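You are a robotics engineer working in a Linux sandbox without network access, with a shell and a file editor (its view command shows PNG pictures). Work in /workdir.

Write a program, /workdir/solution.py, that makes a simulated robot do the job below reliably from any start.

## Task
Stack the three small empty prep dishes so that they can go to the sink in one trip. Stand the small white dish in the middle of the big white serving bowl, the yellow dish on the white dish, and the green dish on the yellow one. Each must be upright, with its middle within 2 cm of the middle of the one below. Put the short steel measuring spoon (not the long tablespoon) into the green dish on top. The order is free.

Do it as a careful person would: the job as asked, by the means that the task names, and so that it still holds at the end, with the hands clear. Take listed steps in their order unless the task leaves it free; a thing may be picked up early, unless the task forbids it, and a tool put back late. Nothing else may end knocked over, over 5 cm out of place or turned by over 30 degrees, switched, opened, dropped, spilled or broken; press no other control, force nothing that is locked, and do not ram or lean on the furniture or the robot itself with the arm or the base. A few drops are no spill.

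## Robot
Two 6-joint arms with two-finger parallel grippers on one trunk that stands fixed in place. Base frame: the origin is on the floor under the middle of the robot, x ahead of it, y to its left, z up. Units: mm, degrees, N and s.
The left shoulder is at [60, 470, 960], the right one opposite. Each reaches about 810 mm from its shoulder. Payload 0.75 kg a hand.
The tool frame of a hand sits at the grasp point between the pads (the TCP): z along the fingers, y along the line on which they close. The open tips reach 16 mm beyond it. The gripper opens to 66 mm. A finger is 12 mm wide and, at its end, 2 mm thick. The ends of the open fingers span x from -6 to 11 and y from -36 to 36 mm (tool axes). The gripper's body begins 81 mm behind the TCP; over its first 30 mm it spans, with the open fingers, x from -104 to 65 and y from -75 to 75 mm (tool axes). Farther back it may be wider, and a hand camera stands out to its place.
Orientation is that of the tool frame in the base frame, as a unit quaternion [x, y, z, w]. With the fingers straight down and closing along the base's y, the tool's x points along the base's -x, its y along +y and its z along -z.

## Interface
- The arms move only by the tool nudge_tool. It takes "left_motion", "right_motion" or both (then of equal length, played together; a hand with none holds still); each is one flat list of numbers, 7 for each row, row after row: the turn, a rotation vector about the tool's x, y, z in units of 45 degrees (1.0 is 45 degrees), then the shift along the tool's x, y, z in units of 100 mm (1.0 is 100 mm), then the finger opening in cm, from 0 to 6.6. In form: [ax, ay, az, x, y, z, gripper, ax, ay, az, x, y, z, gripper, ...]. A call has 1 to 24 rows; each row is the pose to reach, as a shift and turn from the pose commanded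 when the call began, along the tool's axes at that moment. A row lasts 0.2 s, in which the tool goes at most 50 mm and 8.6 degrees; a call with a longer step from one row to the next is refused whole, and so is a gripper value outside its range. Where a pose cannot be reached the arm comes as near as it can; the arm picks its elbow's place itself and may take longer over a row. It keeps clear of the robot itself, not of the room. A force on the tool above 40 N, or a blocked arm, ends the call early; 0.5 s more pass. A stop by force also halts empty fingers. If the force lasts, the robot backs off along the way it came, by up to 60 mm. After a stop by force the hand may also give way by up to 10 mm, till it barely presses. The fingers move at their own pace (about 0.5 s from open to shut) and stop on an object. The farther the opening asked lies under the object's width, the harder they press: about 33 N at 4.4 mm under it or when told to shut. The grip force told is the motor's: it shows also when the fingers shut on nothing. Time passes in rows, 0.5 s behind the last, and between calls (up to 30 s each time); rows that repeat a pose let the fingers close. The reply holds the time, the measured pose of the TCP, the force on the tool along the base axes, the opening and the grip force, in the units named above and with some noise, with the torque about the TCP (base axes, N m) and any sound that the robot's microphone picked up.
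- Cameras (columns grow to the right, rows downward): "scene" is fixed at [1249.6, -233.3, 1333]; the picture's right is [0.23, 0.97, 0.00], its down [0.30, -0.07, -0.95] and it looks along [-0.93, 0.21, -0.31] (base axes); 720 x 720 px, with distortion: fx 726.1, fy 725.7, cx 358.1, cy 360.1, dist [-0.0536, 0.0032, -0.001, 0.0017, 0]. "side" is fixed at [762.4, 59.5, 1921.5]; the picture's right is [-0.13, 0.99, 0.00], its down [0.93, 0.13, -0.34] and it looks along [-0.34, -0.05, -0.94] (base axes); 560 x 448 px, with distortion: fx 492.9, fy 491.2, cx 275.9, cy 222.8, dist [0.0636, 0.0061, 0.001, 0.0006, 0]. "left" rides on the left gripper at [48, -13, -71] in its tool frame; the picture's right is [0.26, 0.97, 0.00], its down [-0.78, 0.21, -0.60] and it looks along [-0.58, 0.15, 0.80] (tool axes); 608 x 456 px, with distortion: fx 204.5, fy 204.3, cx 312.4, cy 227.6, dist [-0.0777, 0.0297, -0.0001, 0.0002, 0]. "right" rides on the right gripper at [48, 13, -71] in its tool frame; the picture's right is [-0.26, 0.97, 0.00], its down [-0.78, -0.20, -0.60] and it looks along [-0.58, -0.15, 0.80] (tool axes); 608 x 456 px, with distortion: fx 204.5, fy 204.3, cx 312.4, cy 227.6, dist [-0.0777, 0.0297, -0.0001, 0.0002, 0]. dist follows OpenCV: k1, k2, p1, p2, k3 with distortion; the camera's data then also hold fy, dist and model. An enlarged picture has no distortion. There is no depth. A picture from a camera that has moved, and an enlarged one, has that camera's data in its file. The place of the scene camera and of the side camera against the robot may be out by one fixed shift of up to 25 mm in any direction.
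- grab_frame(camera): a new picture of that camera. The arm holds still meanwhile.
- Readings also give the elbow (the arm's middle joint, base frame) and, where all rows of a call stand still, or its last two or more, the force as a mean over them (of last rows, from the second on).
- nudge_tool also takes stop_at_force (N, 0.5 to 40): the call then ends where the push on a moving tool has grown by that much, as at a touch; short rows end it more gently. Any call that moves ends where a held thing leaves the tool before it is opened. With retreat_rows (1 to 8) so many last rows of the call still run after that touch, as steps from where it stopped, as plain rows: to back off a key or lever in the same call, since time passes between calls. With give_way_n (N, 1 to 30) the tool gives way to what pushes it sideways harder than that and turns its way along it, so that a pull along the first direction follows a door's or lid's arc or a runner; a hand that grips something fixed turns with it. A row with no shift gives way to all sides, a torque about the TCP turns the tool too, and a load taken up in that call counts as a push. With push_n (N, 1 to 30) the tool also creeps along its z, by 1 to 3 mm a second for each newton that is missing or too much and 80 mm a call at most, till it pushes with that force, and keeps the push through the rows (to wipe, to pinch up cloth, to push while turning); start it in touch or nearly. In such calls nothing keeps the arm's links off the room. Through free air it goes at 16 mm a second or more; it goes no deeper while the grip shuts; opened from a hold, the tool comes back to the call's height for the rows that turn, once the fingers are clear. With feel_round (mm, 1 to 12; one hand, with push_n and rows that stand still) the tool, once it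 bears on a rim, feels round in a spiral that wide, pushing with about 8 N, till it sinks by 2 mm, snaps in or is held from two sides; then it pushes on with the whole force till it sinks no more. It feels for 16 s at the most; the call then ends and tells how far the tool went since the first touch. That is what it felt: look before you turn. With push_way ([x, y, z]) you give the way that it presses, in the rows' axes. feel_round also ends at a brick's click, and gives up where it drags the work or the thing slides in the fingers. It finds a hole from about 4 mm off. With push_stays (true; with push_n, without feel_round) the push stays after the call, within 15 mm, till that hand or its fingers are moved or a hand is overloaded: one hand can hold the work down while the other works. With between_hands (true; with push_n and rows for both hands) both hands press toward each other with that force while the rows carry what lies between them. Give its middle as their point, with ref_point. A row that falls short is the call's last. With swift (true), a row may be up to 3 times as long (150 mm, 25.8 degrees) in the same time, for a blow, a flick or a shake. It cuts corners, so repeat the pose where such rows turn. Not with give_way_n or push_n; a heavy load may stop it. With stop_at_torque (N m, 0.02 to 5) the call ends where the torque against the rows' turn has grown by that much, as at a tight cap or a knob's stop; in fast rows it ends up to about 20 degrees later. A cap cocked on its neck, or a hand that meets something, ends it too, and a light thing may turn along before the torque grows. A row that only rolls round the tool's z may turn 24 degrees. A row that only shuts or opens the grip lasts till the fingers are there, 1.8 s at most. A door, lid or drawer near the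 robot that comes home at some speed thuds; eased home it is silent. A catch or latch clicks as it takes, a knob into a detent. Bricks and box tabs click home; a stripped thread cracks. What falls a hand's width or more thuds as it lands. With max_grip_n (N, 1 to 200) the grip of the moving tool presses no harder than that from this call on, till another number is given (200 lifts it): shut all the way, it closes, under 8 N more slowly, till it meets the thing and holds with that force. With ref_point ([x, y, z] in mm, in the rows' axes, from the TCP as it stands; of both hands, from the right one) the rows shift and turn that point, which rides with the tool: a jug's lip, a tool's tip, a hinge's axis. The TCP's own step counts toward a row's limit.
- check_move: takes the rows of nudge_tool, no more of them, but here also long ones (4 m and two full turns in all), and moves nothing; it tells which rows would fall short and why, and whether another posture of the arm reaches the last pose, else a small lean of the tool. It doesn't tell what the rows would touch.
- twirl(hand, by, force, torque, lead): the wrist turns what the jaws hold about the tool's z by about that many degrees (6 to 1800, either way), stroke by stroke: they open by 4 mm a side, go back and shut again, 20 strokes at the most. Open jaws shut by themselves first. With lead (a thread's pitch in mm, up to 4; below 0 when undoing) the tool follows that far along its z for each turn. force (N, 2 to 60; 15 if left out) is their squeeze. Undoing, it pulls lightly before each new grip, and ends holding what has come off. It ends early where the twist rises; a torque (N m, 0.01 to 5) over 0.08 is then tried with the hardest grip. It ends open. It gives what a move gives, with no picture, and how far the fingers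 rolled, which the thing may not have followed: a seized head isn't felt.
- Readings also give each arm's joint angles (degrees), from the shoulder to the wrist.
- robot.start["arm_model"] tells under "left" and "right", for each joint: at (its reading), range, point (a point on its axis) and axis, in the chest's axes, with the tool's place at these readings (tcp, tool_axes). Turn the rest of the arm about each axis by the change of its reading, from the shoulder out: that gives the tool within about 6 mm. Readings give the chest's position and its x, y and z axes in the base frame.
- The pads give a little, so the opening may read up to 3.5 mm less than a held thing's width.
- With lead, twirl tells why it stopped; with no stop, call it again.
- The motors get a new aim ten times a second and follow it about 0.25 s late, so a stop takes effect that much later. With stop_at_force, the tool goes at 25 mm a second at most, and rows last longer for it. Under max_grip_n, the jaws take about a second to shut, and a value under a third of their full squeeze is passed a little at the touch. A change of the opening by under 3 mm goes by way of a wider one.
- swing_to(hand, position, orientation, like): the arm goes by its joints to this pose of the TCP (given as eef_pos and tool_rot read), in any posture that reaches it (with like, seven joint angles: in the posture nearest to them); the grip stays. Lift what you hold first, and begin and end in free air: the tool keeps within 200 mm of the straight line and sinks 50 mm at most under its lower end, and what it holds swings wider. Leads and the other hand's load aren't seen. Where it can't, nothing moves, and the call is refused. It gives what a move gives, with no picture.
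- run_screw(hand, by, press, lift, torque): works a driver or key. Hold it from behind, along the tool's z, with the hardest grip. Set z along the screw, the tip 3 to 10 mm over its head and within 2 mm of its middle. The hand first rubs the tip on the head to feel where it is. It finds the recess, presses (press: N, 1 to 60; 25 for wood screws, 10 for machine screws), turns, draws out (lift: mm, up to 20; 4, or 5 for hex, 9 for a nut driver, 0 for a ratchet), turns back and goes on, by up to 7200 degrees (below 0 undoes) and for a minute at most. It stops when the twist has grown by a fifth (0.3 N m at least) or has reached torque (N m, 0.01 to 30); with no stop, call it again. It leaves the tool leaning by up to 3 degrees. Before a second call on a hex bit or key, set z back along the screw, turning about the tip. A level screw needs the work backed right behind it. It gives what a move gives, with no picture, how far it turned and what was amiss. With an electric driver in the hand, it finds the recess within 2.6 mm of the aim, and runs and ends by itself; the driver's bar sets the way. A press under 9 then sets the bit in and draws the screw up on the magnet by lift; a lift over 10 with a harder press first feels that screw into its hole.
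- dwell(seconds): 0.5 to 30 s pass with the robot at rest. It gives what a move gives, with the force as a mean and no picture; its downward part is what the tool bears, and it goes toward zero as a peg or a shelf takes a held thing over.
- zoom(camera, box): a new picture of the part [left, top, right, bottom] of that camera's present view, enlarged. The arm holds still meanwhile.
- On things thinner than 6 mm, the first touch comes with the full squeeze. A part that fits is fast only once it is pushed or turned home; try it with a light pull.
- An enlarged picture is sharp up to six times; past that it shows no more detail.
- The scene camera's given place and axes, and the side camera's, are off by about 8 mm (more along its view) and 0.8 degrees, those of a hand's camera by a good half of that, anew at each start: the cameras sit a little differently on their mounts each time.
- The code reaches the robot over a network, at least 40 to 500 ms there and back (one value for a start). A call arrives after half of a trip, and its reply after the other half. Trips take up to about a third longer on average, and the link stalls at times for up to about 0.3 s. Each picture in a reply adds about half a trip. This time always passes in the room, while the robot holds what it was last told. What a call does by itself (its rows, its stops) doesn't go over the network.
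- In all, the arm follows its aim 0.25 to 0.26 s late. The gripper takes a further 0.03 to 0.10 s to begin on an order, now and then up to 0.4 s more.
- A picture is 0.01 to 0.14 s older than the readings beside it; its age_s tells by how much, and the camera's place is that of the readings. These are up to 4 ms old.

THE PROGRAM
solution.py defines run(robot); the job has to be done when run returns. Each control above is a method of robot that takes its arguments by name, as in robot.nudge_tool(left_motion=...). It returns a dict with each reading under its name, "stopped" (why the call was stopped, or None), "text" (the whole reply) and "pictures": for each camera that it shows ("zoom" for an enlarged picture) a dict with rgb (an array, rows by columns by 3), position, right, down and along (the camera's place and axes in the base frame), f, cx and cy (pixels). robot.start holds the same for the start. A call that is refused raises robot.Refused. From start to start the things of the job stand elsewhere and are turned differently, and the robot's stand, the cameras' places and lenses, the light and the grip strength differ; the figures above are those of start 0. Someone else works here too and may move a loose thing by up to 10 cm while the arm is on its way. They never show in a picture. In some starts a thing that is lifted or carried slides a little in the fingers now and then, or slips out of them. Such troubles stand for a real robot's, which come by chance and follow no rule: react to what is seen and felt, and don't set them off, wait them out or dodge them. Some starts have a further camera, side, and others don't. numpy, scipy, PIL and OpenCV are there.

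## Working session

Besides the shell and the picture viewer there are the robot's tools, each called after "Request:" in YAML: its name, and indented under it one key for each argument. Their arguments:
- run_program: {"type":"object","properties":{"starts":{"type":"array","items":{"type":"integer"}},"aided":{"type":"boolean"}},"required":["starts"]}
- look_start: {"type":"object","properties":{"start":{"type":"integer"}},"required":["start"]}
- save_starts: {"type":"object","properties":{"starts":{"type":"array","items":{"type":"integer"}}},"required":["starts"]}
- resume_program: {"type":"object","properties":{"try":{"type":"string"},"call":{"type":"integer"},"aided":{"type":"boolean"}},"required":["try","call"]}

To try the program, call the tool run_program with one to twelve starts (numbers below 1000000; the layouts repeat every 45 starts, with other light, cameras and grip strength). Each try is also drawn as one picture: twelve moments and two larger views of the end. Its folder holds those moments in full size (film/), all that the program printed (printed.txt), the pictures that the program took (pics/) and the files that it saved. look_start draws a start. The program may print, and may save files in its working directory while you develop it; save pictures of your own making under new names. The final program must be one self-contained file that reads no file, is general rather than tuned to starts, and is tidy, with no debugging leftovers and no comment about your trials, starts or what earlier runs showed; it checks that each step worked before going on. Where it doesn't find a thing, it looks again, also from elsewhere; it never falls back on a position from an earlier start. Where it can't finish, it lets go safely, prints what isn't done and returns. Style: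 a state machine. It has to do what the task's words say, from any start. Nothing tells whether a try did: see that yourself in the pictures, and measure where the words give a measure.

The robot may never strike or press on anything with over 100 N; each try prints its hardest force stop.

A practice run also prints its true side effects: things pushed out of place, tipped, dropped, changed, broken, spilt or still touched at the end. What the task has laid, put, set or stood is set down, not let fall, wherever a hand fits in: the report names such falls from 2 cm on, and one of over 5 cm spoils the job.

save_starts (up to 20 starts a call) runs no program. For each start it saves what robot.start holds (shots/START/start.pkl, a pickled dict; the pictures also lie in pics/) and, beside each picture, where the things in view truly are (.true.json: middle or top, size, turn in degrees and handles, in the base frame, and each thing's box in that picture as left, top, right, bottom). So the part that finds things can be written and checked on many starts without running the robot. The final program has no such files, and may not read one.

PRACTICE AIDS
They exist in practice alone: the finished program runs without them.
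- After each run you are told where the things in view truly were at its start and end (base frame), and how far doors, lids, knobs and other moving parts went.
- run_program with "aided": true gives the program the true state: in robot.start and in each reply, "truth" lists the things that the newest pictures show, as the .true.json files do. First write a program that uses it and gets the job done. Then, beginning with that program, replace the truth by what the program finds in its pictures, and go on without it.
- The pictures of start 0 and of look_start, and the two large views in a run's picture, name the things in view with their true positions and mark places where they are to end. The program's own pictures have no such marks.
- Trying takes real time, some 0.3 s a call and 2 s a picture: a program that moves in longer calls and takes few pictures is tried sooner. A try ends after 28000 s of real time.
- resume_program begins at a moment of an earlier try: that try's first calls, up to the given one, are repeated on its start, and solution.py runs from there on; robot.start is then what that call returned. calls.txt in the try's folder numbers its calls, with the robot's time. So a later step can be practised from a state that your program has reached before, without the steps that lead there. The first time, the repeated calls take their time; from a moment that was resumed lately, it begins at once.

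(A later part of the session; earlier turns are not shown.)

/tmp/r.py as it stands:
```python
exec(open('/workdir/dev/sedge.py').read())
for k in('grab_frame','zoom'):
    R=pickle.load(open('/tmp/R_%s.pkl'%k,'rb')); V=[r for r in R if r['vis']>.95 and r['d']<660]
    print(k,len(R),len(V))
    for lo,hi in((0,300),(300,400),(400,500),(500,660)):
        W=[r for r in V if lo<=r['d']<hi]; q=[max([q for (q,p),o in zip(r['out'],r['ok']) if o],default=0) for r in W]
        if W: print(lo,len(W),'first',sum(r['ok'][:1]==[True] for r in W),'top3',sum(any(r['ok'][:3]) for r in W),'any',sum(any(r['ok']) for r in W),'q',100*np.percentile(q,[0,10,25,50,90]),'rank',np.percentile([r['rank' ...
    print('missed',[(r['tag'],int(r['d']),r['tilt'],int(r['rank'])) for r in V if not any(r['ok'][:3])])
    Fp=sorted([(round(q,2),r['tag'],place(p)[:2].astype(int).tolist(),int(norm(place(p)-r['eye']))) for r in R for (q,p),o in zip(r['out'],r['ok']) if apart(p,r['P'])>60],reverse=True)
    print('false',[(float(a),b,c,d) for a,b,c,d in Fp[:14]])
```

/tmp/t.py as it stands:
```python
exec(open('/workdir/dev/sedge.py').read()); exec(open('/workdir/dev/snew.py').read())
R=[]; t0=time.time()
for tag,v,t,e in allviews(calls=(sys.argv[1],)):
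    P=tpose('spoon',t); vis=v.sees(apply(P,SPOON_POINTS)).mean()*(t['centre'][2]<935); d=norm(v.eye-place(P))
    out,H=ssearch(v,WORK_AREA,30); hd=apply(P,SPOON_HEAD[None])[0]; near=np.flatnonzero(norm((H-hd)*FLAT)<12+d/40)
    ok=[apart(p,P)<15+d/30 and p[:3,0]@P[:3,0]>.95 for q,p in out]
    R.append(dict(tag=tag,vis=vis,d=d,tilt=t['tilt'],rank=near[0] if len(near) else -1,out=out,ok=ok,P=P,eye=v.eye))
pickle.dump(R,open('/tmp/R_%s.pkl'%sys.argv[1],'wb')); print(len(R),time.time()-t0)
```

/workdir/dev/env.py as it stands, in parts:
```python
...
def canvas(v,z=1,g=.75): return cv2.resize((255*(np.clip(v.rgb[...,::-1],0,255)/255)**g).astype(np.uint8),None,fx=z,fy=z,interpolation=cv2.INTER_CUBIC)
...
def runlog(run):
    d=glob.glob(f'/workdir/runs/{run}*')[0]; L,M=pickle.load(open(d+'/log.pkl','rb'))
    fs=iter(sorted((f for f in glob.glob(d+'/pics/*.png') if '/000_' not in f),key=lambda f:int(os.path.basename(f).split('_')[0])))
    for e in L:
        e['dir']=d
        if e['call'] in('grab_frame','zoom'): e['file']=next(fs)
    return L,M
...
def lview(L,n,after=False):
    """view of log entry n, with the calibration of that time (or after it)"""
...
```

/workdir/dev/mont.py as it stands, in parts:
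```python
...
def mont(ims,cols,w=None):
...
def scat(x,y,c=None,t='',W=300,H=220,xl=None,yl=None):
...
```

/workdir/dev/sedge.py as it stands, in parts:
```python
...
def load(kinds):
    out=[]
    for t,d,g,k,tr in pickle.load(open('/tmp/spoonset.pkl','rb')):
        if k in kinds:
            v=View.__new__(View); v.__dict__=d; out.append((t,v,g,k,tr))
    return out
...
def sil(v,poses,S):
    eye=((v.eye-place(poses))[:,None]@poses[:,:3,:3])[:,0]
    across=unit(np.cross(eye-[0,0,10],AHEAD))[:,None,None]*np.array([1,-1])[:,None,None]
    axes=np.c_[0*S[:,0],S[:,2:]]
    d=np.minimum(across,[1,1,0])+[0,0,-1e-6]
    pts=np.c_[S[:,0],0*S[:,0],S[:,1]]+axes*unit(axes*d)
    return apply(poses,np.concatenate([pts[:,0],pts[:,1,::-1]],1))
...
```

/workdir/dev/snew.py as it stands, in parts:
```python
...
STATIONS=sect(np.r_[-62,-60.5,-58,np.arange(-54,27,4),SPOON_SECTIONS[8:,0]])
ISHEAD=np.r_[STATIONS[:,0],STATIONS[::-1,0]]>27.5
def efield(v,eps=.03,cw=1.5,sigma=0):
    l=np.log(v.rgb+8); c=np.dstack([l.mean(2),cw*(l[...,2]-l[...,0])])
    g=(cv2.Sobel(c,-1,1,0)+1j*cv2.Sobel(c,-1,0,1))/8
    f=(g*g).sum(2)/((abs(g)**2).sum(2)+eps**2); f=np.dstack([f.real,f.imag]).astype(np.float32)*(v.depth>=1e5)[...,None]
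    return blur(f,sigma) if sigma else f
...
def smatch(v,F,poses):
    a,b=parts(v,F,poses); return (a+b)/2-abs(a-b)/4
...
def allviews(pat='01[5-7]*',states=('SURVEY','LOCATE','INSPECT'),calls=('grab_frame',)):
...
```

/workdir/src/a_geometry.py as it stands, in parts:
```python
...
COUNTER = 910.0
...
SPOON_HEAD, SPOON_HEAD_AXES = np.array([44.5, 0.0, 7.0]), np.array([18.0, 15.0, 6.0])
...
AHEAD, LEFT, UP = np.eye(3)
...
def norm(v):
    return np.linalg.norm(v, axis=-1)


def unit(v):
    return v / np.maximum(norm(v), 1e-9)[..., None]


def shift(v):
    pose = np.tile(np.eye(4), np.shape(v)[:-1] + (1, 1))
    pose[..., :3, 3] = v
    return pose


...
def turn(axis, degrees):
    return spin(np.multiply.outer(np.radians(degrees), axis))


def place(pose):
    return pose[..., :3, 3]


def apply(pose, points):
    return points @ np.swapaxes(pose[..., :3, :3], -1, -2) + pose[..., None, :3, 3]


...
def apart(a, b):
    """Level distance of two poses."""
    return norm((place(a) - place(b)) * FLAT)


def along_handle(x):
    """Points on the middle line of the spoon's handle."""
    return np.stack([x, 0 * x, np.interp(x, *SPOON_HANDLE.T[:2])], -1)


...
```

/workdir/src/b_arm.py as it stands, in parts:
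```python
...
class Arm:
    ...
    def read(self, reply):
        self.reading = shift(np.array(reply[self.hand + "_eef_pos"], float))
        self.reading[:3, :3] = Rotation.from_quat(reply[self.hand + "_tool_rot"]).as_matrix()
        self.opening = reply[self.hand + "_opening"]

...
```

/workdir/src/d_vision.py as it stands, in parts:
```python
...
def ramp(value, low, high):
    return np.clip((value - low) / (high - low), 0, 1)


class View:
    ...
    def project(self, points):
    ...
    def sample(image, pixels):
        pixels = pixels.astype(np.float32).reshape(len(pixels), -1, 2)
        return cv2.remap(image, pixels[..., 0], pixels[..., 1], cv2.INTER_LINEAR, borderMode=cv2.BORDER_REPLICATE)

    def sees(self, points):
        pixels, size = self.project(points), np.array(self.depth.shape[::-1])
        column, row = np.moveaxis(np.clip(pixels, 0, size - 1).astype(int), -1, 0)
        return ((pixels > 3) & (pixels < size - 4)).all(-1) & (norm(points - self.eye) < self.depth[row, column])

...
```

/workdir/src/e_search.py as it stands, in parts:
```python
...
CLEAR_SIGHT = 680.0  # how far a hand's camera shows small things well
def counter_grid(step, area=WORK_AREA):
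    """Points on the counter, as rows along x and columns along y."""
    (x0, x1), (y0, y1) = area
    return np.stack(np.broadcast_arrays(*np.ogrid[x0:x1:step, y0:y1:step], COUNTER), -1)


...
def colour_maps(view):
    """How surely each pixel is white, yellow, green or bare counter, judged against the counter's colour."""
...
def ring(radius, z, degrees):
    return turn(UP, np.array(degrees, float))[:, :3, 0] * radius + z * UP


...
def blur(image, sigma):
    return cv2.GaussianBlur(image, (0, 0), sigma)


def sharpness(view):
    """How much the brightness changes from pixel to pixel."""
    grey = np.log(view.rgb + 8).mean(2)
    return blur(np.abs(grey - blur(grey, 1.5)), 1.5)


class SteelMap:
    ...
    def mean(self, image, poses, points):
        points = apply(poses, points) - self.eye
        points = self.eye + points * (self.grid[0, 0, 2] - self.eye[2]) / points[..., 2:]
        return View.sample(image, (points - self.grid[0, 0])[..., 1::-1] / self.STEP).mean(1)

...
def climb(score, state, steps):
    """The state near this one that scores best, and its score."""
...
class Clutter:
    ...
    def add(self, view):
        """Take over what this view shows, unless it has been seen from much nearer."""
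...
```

```bash
cd /workdir && export OMP_NUM_THREADS=1 && cat >> dev/snew.py <<'E'
def flow(v,F,pts):
    px=v.project(pts); f=v.sample(F,px); inside=((px>2)&(px<np.array(F.shape[1::-1])-3)).all(-1)
    t=unit(np.gradient(px,axis=1))@[1,1j]
    return (f@[1,1j])*inside, -np.conj(t*t)
def closed(f,t): return (f*(t-t.mean(1,keepdims=True))).real.mean(1)
def parts(v,F,poses):
    f,t=flow(v,F,sil(v,poses,STATIONS))
    side=np.concatenate([along_handle(np.arange(-60.,20,8))+s*LEFT for s in(-13,13)])
    g=v.sample(F,v.project(apply(poses,side)))@[1,1j]
    return closed(f[:,ISHEAD],t[:,ISHEAD]),(f*t).real[:,~ISHEAD].mean(1)-.7*np.maximum((g.mean(1)*t[:,~ISHEAD].mean(1)).real,0)
def heads(v,F,area,count):
    g=counter_grid(3,area)+9*UP; ok=v.sees(g)&(norm(g-v.eye)<CLEAR_SIGHT); s=np.zeros(ok.shape,np.float32)
    if not ok.any(): return np.zeros((0,3)),np.zeros(0)
    s[ok]=np.concatenate([closed(*flow(v,F,p[:,None]+ring(16,0,range(0,360,18)))) for p in np.array_split(g[ok],4) if len(p)])
    pk=(s==cv2.dilate(s,np.ones((5,5))))&(s>.05); o=np.argsort(-s[pk])[:count]
    return g[pk][o],s[pk][o]
E
(python /tmp/t.py grab_frame & python /tmp/t.py zoom; wait); python /tmp/r.py
```

```text
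122 17.190685987472534
392 80.21797037124634
grab_frame 392 111
0 41 first 30 top3 31 any 32 q [ 0.   0.  37.7 55.3 68. ] rank [ 0.  0.  2. 98.]
300 2 first 1 top3 2 any 2 q [35.3 36.6 38.6 41.9 47.2] rank [ 9.   9.5  9.8 10. ]
400 25 first 16 top3 22 any 22 q [ 0.  15.5 40.5 48.3 57.2] rank [1. 2. 3. 3.]
500 43 first 19 top3 25 any 29 q [ 0.   0.   0.  42.1 51.9] rank [ 1.   1.   4.8 98. ]
missed [('015_108:2', 499, 0, 2), ('015_108:49', 613, 0, 0), ('015_108:76', 612, 0, 0), ('015_112:63', 572, 0, 8), ('015_91:26', 532, 0, 1), ('015_91:52', 532, 0, 1), ('015_91:80', 540, 0, 1), ('015_91:108', 537, 0, 1), ('015_91:181', 268, 0, 0), ('016_108:2', 500, 0, 1), ('016_116:92', 291, 0, 0), ('017_122:111', 277, 0, 0), ('017_135:8', 611, 0, 0), ('017_135:64', 617, 0, 0), ('017_136:8', 527, 0, 2), ('017_136:36', 548, 0, 2), ('017_136:63', 554, 0, 1), ('017_139:36', 527, 0, 6), ('017_139:111', 258, 0, 0), ('017_146:123', 263, 0, 0), ('017_154:2', 528, 0, 1), ('017_154:96', 536, 0, 5), ('017_154:112', 497, 0, 0), ('017_154:161', 497, 0, 0), ('017_154:172', 539, 0, 2), ('017_154:192', 527, 0, 0), ('017_158:84', 293, 0, 2), ('017_158:160', 259, 90, 16), ('017_158:172', 266, 90, -1), ('017_158:183', 266, 90, -1), ('017_158:194', 266, 90, -1)]
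false [(0.59, '017_122:49', [735, -158], 523), (0.57, '017_136:179', [698, -479], 582), (0.56, '016_122:187', [571, 345], 495), (0.55, '017_154:2', [746, -206], 669), (0.55, '017_141:166', [738, -207], 528), (0.55, '017_140:99', [731, -285], 586), (0.55, '017_139:11', [565, 536], 445), (0.55, '015_91:145', [700, -488], 458), (0.54, '017_141:2', [733, -202], 649), (0.54, '017_137:75', [687, -299], 318), (0.54, '016_97:133', [723, 485], 410), (0.54, '016_97:133', [721, 464], 399), (0.54, '016_112:3', [732, -154], 666), (0.54, '015_112:3', [731, -152], 666)]
zoom 122 61
0 39 first 36 top3 37 any 37 q [ 0.  23.  59.5 67.2 75.4] rank [0. 1. 2. 4.]
300 1 first 1 top3 1 any 1 q [47.5 47.5 47.5 47.5 47.5] rank [0. 0. 0. 0.]
400 16 first 16 top3 16 any 16 q [38.  42.7 55.7 63.7 72.9] rank [0. 0. 0. 1.]
500 5 first 5 top3 5 any 5 q [60.8 62.2 64.4 64.9 67.6] rank [0. 0. 0. 0.]
missed [('017_139:121', 258, 0, 3), ('017_158:173', 266, 90, 1)]
false [(0.42, '016_116:158', [753, -489], 471), (0.35, '017_139:130', [225, -145], 274), (0.34, '017_154:188', [237, 317], 395), (0.34, '017_139:166', [226, -144], 274), (0.33, '017_154:140', [260, 187], 390), (0.33, '017_154:140', [258, 280], 391), (0.33, '017_139:139', [232, -178], 258), (0.33, '017_139:139', [225, -144], 274), (0.33, '017_136:168', [757, 611], 718), (0.32, '017_139:194', [224, -147], 274), (0.32, '017_139:112', [232, -178], 258), (0.32, '017_136:168', [700, 606], 667), (0.31, '017_154:167', [703, 430], 587), (0.31, '017_154:140', [212, 199], 385)]
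```

```bash
cd /workdir && export OMP_NUM_THREADS=1 && cat >> dev/snew.py <<'E'
def lying_spoon(states):
    x, y, heading, roll = np.moveaxis(states, -1, 0)
    sin, cos = np.sin(np.radians(roll)), np.cos(np.radians(roll))
    height = COUNTER + np.hypot(SPOON_HEAD_AXES[1] * sin, SPOON_HEAD[2] * cos)
    return (shift(np.stack([x, y, height], -1)) @ turn(UP, heading) @ turn(LEFT, -4 * np.minimum(1 - cos, 1))
            @ turn(AHEAD, roll) @ shift(-SPOON_HEAD))
HALO=np.vstack([SPOON_HEAD + ring(25, 0, range(-135, 136, 30))]+[along_handle(np.arange(-60.,20,12))+s*LEFT for s in(-13,13)])
def bareness(v,B,poses): return ramp(v.sample(B,v.project(apply(poses,HALO))).mean(1),.3,.7)
def heads(v,F,B,area,count):
    g=counter_grid(3,area)+9*UP; ok=v.sees(g)&(norm(g-v.eye)<CLEAR_SIGHT); s=np.zeros(ok.shape,np.float32)
    px=v.project(g); bare=ramp(blur(np.where(ok,v.sample(B,px),.7).astype(np.float32),7),.3,.7)*ok
    ok=bare>0
    if not ok.any(): return np.zeros((0,3)),np.zeros((0,3))
    s[ok]=np.concatenate([closed(*flow(v,F,p[:,None]+ring(16,0,range(0,360,18)))) for p in np.array_split(g[ok],4) if len(p)])
    sh=v.sample(sharpness(v),px)*ok; sh=blur(sh,1.5)-blur(sh,6)
    def peaks(s,n):
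        pk=(s==cv2.dilate(s,np.ones((7,7))))&(s>0); return g[pk][np.argsort(-s[pk])[:n]]
    return peaks(s*bare,count),peaks(sh*bare**2,count)
def ssearch(v,area,count=10,eps=.03,cw=1.5):
    F=efield(v,eps,cw); Fb=blur(F,1.5); B=colour_maps(v)['bare']; H,G=heads(v,F,B,area,10); starts=[]
    def sc(F):
        def f(st):
            p=lying_spoon(st); return smatch(v,F,p)*bareness(v,B,p)
        return f
    for h,roll in [(h,0) for h in H]+[(h,r) for h in G[:6] for r in(-90,90)]:
        st=np.c_[np.tile(h[:2],(90,1)),np.arange(0,360,4),np.full(90,roll)]; s=sc(Fb)(st); st=st[s.argmax()]
        st,q=climb(lambda x:sc(Fb)(np.c_[x,0*x[:,0]+roll]),st[:3],np.array([3,3,3.])); starts.append((q,np.r_[st,roll]))
    out=[]
    for _,st in sorted(starts,key=lambda s:-s[0])[:6]:
        st,q=climb(sc(F),st,np.array([1.5,1.5,1.5,8])); out.append((q,lying_spoon(st)))
    return sorted(out,key=lambda o:-o[0]),np.vstack([H,G])
E
(python /tmp/t.py grab_frame & python /tmp/t.py zoom; wait); python /tmp/r.py
```

```text
122 40.723379135131836
392 149.83142566680908
grab_frame 392 111
0 41 first 37 top3 40 any 41 q [32.  42.3 53.1 61.7 69.7] rank [ 0.  0.  0. 11.]
300 2 first 1 top3 2 any 2 q [38.9 40.  41.6 44.3 48.7] rank [3.  4.  4.6 5. ]
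400 25 first 20 top3 24 any 25 q [39.7 42.1 47.3 49.5 57.5] rank [0. 1. 1. 2.]
500 43 first 32 top3 36 any 38 q [ 0.   6.  43.5 47.8 55.9] rank [ 0.   1.   1.8 98. ]
missed [('015_112:63', 572, 0, 5), ('016_108:2', 500, 0, 0), ('017_135:8', 611, 0, 0), ('017_135:64', 617, 0, 0), ('017_154:2', 528, 0, 0), ('017_154:96', 536, 0, 3), ('017_154:112', 497, 0, 0), ('017_154:172', 539, 0, 0), ('017_158:160', 259, 90, 2)]
false [(0.59, '017_136:6', [549, 407], 516), (0.59, '017_122:13', [563, 341], 403), (0.58, '017_139:11', [566, 536], 446), (0.58, '017_136:6', [560, 412], 533), (0.57, '017_154:166', [717, 498], 603), (0.57, '017_136:176', [579, 418], 552), (0.57, '016_122:13', [562, 343], 408), (0.57, '016_112:3', [732, -152], 666), (0.57, '015_112:37', [654, 489], 481), (0.57, '015_112:3', [732, -152], 666), (0.56, '017_154:116', [715, 507], 604), (0.56, '017_141:2', [734, -200], 649), (0.56, '017_140:99', [731, -285], 586), (0.56, '017_136:191', [587, 423], 516)]
zoom 122 61
0 39 first 38 top3 39 any 39 q [21.8 37.8 60.3 70.7 77.1] rank [0.  0.  0.2 1. ]
300 1 first 1 top3 1 any 1 q [47.9 47.9 47.9 47.9 47.9] rank [0. 0. 0. 0.]
400 16 first 15 top3 16 any 16 q [40.9 47.6 57.7 67.6 74.2] rank [0. 0. 0. 1.]
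500 5 first 5 top3 5 any 5 q [38.2 39.5 41.3 61.8 67.9] rank [0. 0. 0. 0.]
missed []
false [(0.36, '017_154:167', [736, 393], 612), (0.36, '017_154:150', [763, 369], 674), (0.35, '016_122:189', [608, 222], 549), (0.33, '016_116:159', [677, -376], 368), (0.33, '016_116:158', [677, -376], 368), (0.32, '017_154:167', [733, 389], 603), (0.32, '016_122:189', [613, 177], 569), (0.31, '017_154:167', [703, 430], 587), (0.31, '017_154:150', [772, 348], 679), (0.31, '017_154:150', [682, 370], 611), (0.31, '016_122:189', [643, 194], 581), (0.3, '016_122:189', [632, 199], 563), (0.29, '017_158:3', [510, -123], 514), (0.29, '017_154:132', [746, 335], 711)]
```

```bash
cd /workdir && export OMP_NUM_THREADS=1 && cat > /tmp/f.py <<'E'
exec(open('/workdir/dev/sedge.py').read()); exec(open('/workdir/dev/snew.py').read())
R=pickle.load(open('/tmp/R_grab_frame.pkl','rb'))
Fp=sorted([(q,r['tag'],p,norm(place(p)-r['eye'])) for r in R for (q,p),o in zip(r['out'],r['ok']) if apart(p,r['P'])>60],key=lambda x:-x[0]+x[3]/1500)
ims=[];seen=set()
for q,tag,p,d in Fp:
    if tag[4:].split(':')[0] in seen: continue
    seen.add(tag[4:].split(':')[0])
    run,n=tag.split(':'); L,M=runlog(run[:4]+'start'+run[4:]); v=lview(L,int(n),True); im=canvas(v,4)
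    for u in v.project(sil(v,p[None],STATIONS)[0])[::2]: cv2.circle(im,tuple(np.round((u+.5)*4-.5).astype(int)),1,(255,0,0),-1)
    c=(v.project(place(p)[None])[0]*4).astype(int)+800; im=cv2.copyMakeBorder(im,800,800,800,800,0)[c[1]-200:c[1]+200,c[0]-200:c[0]+200]
    ims.append(lab(im,'%s %.2f %d'%(tag,q,d)))
    if len(ims)==12: break
cv2.imwrite('/tmp/a.png',mont(ims,4))
E
python /tmp/f.py
```

```text
(no output)
```

View /tmp/a.png

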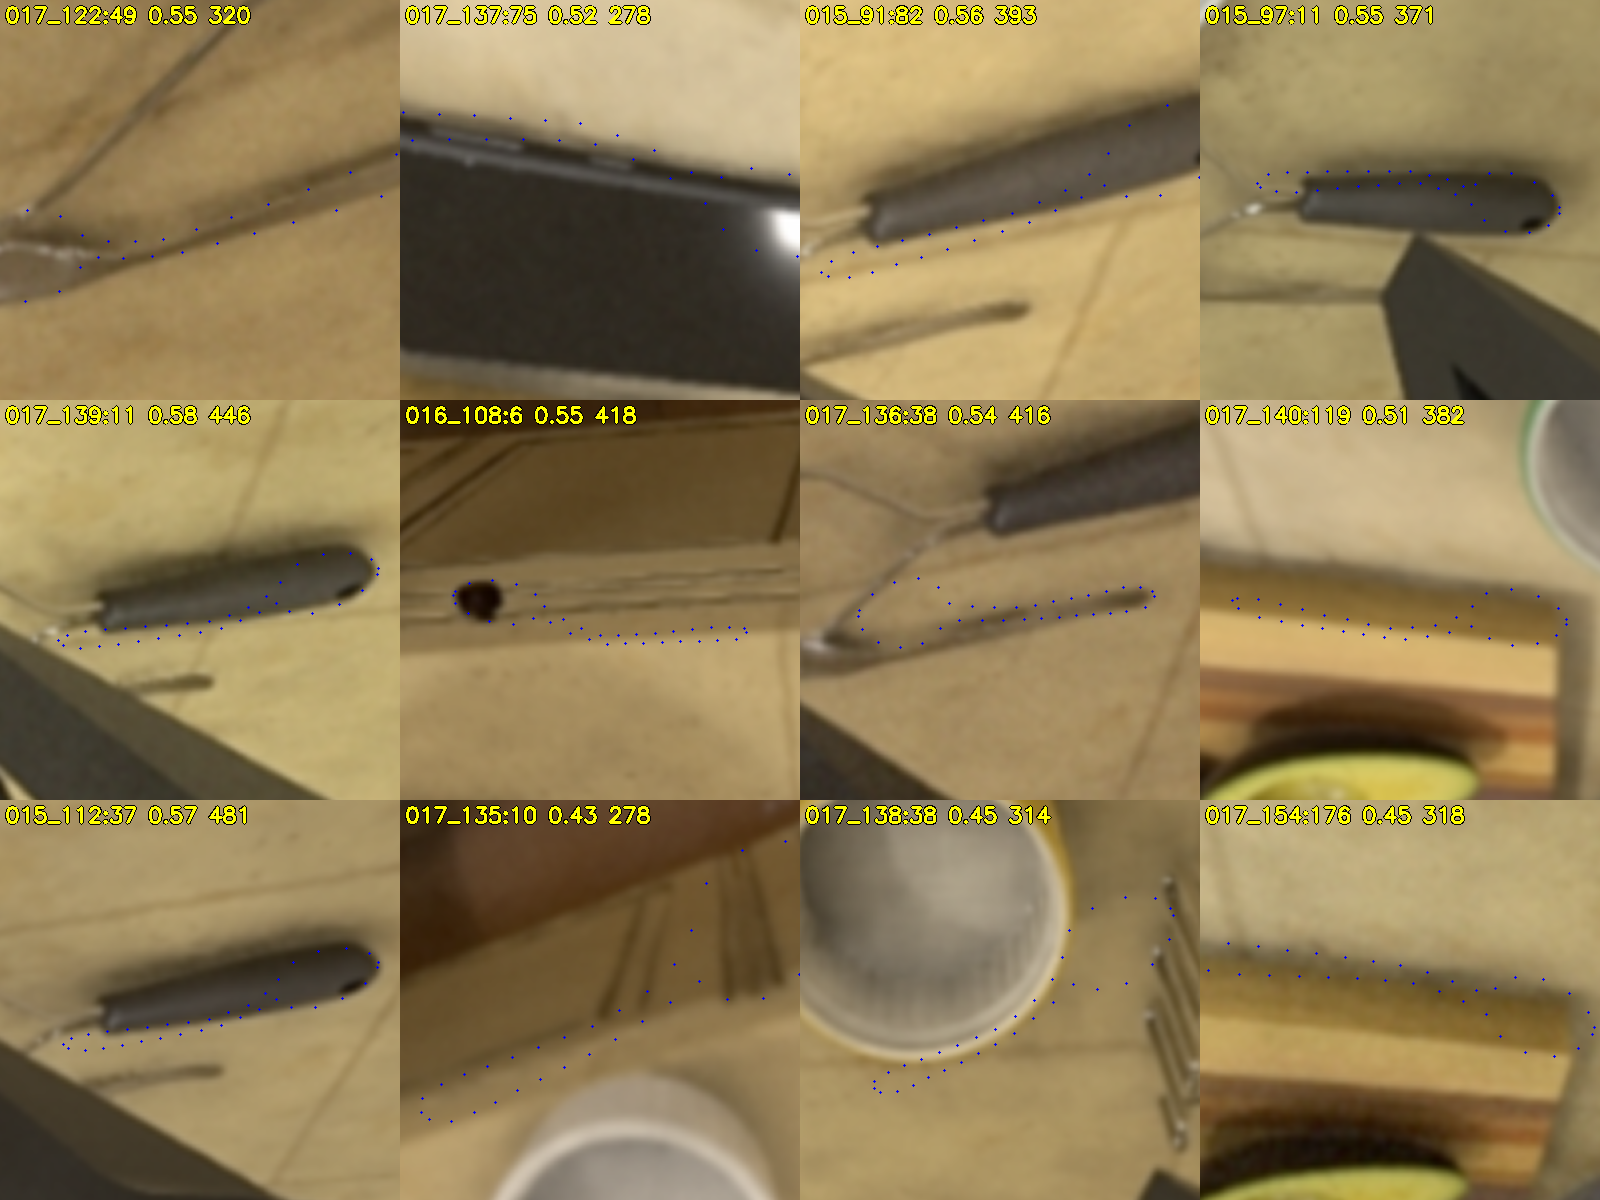

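```bash
cd /workdir && export OMP_NUM_THREADS=1 && cat > /tmp/g.py <<'E'
exec(open('/workdir/dev/sedge.py').read()); exec(open('/workdir/dev/snew.py').read())
IN=np.vstack([SPOON_HEAD+ring(r,0,range(0,360,int(360/(2*r)))) for r in(2,5,8,11)]); out=[]
for k in('grab_frame','zoom'):
    R={r['tag']:r for r in pickle.load(open('/tmp/R_%s.pkl'%k,'rb'))}
    for tag,v,t,e in allviews(calls=(k,)):
        r=R[tag]; B=colour_maps(v)['bare']; lb=np.log(v.rgb[...,2]+8); F=efield(v); F2=efield(v,.08)
        for (q,p),o in zip(r['out'],r['ok']):
            if q<.2 or (not o and apart(p,r['P'])<60): continue
            s=lambda im,pts:v.sample(im,v.project(apply(p[None],pts)))[0]
            a,b=parts(v,F,p[None])
            out.append((k=='zoom',o,q,s(lb,IN).max()-np.median(s(lb,HALO)),np.median(s(lb,IN))-np.median(s(lb,HALO)),s(B,HALO).mean(),s(B,IN).mean(),a[0],b[0],norm(place(p)-v.eye),r['tilt'],r['vis']))
pickle.dump(np.array(out,float),open('/tmp/G.pkl','wb'))
E
python /tmp/g.py; cat > /tmp/h.py <<'E'
exec(open('/workdir/dev/sedge.py').read())
from mont import scat
G=pickle.load(open('/tmp/G.pkl','rb')); ims=[]
for z in(0,1):
    A=G[G[:,0]==z]; A=A[np.argsort(A[:,1])]
    for i,n in((3,'shine'),(4,'head-med'),(5,'halo bare'),(6,'head bare')): ims.append(scat(A[:,2],A[:,i],np.where(A[:,1],np.where(A[:,10]>45,-1,1),0),'z%d q vs %s'%(z,n),W=400,H=330))
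    ims.append(scat(A[:,7],A[:,8],np.where(A[:,1],np.where(A[:,10]>45,-1,1),0),'z%d head vs handle'%z,W=400,H=330))
cv2.imwrite('/tmp/a.png',mont(ims,5))
E
python /tmp/h.py
```

```text
(no output)
```

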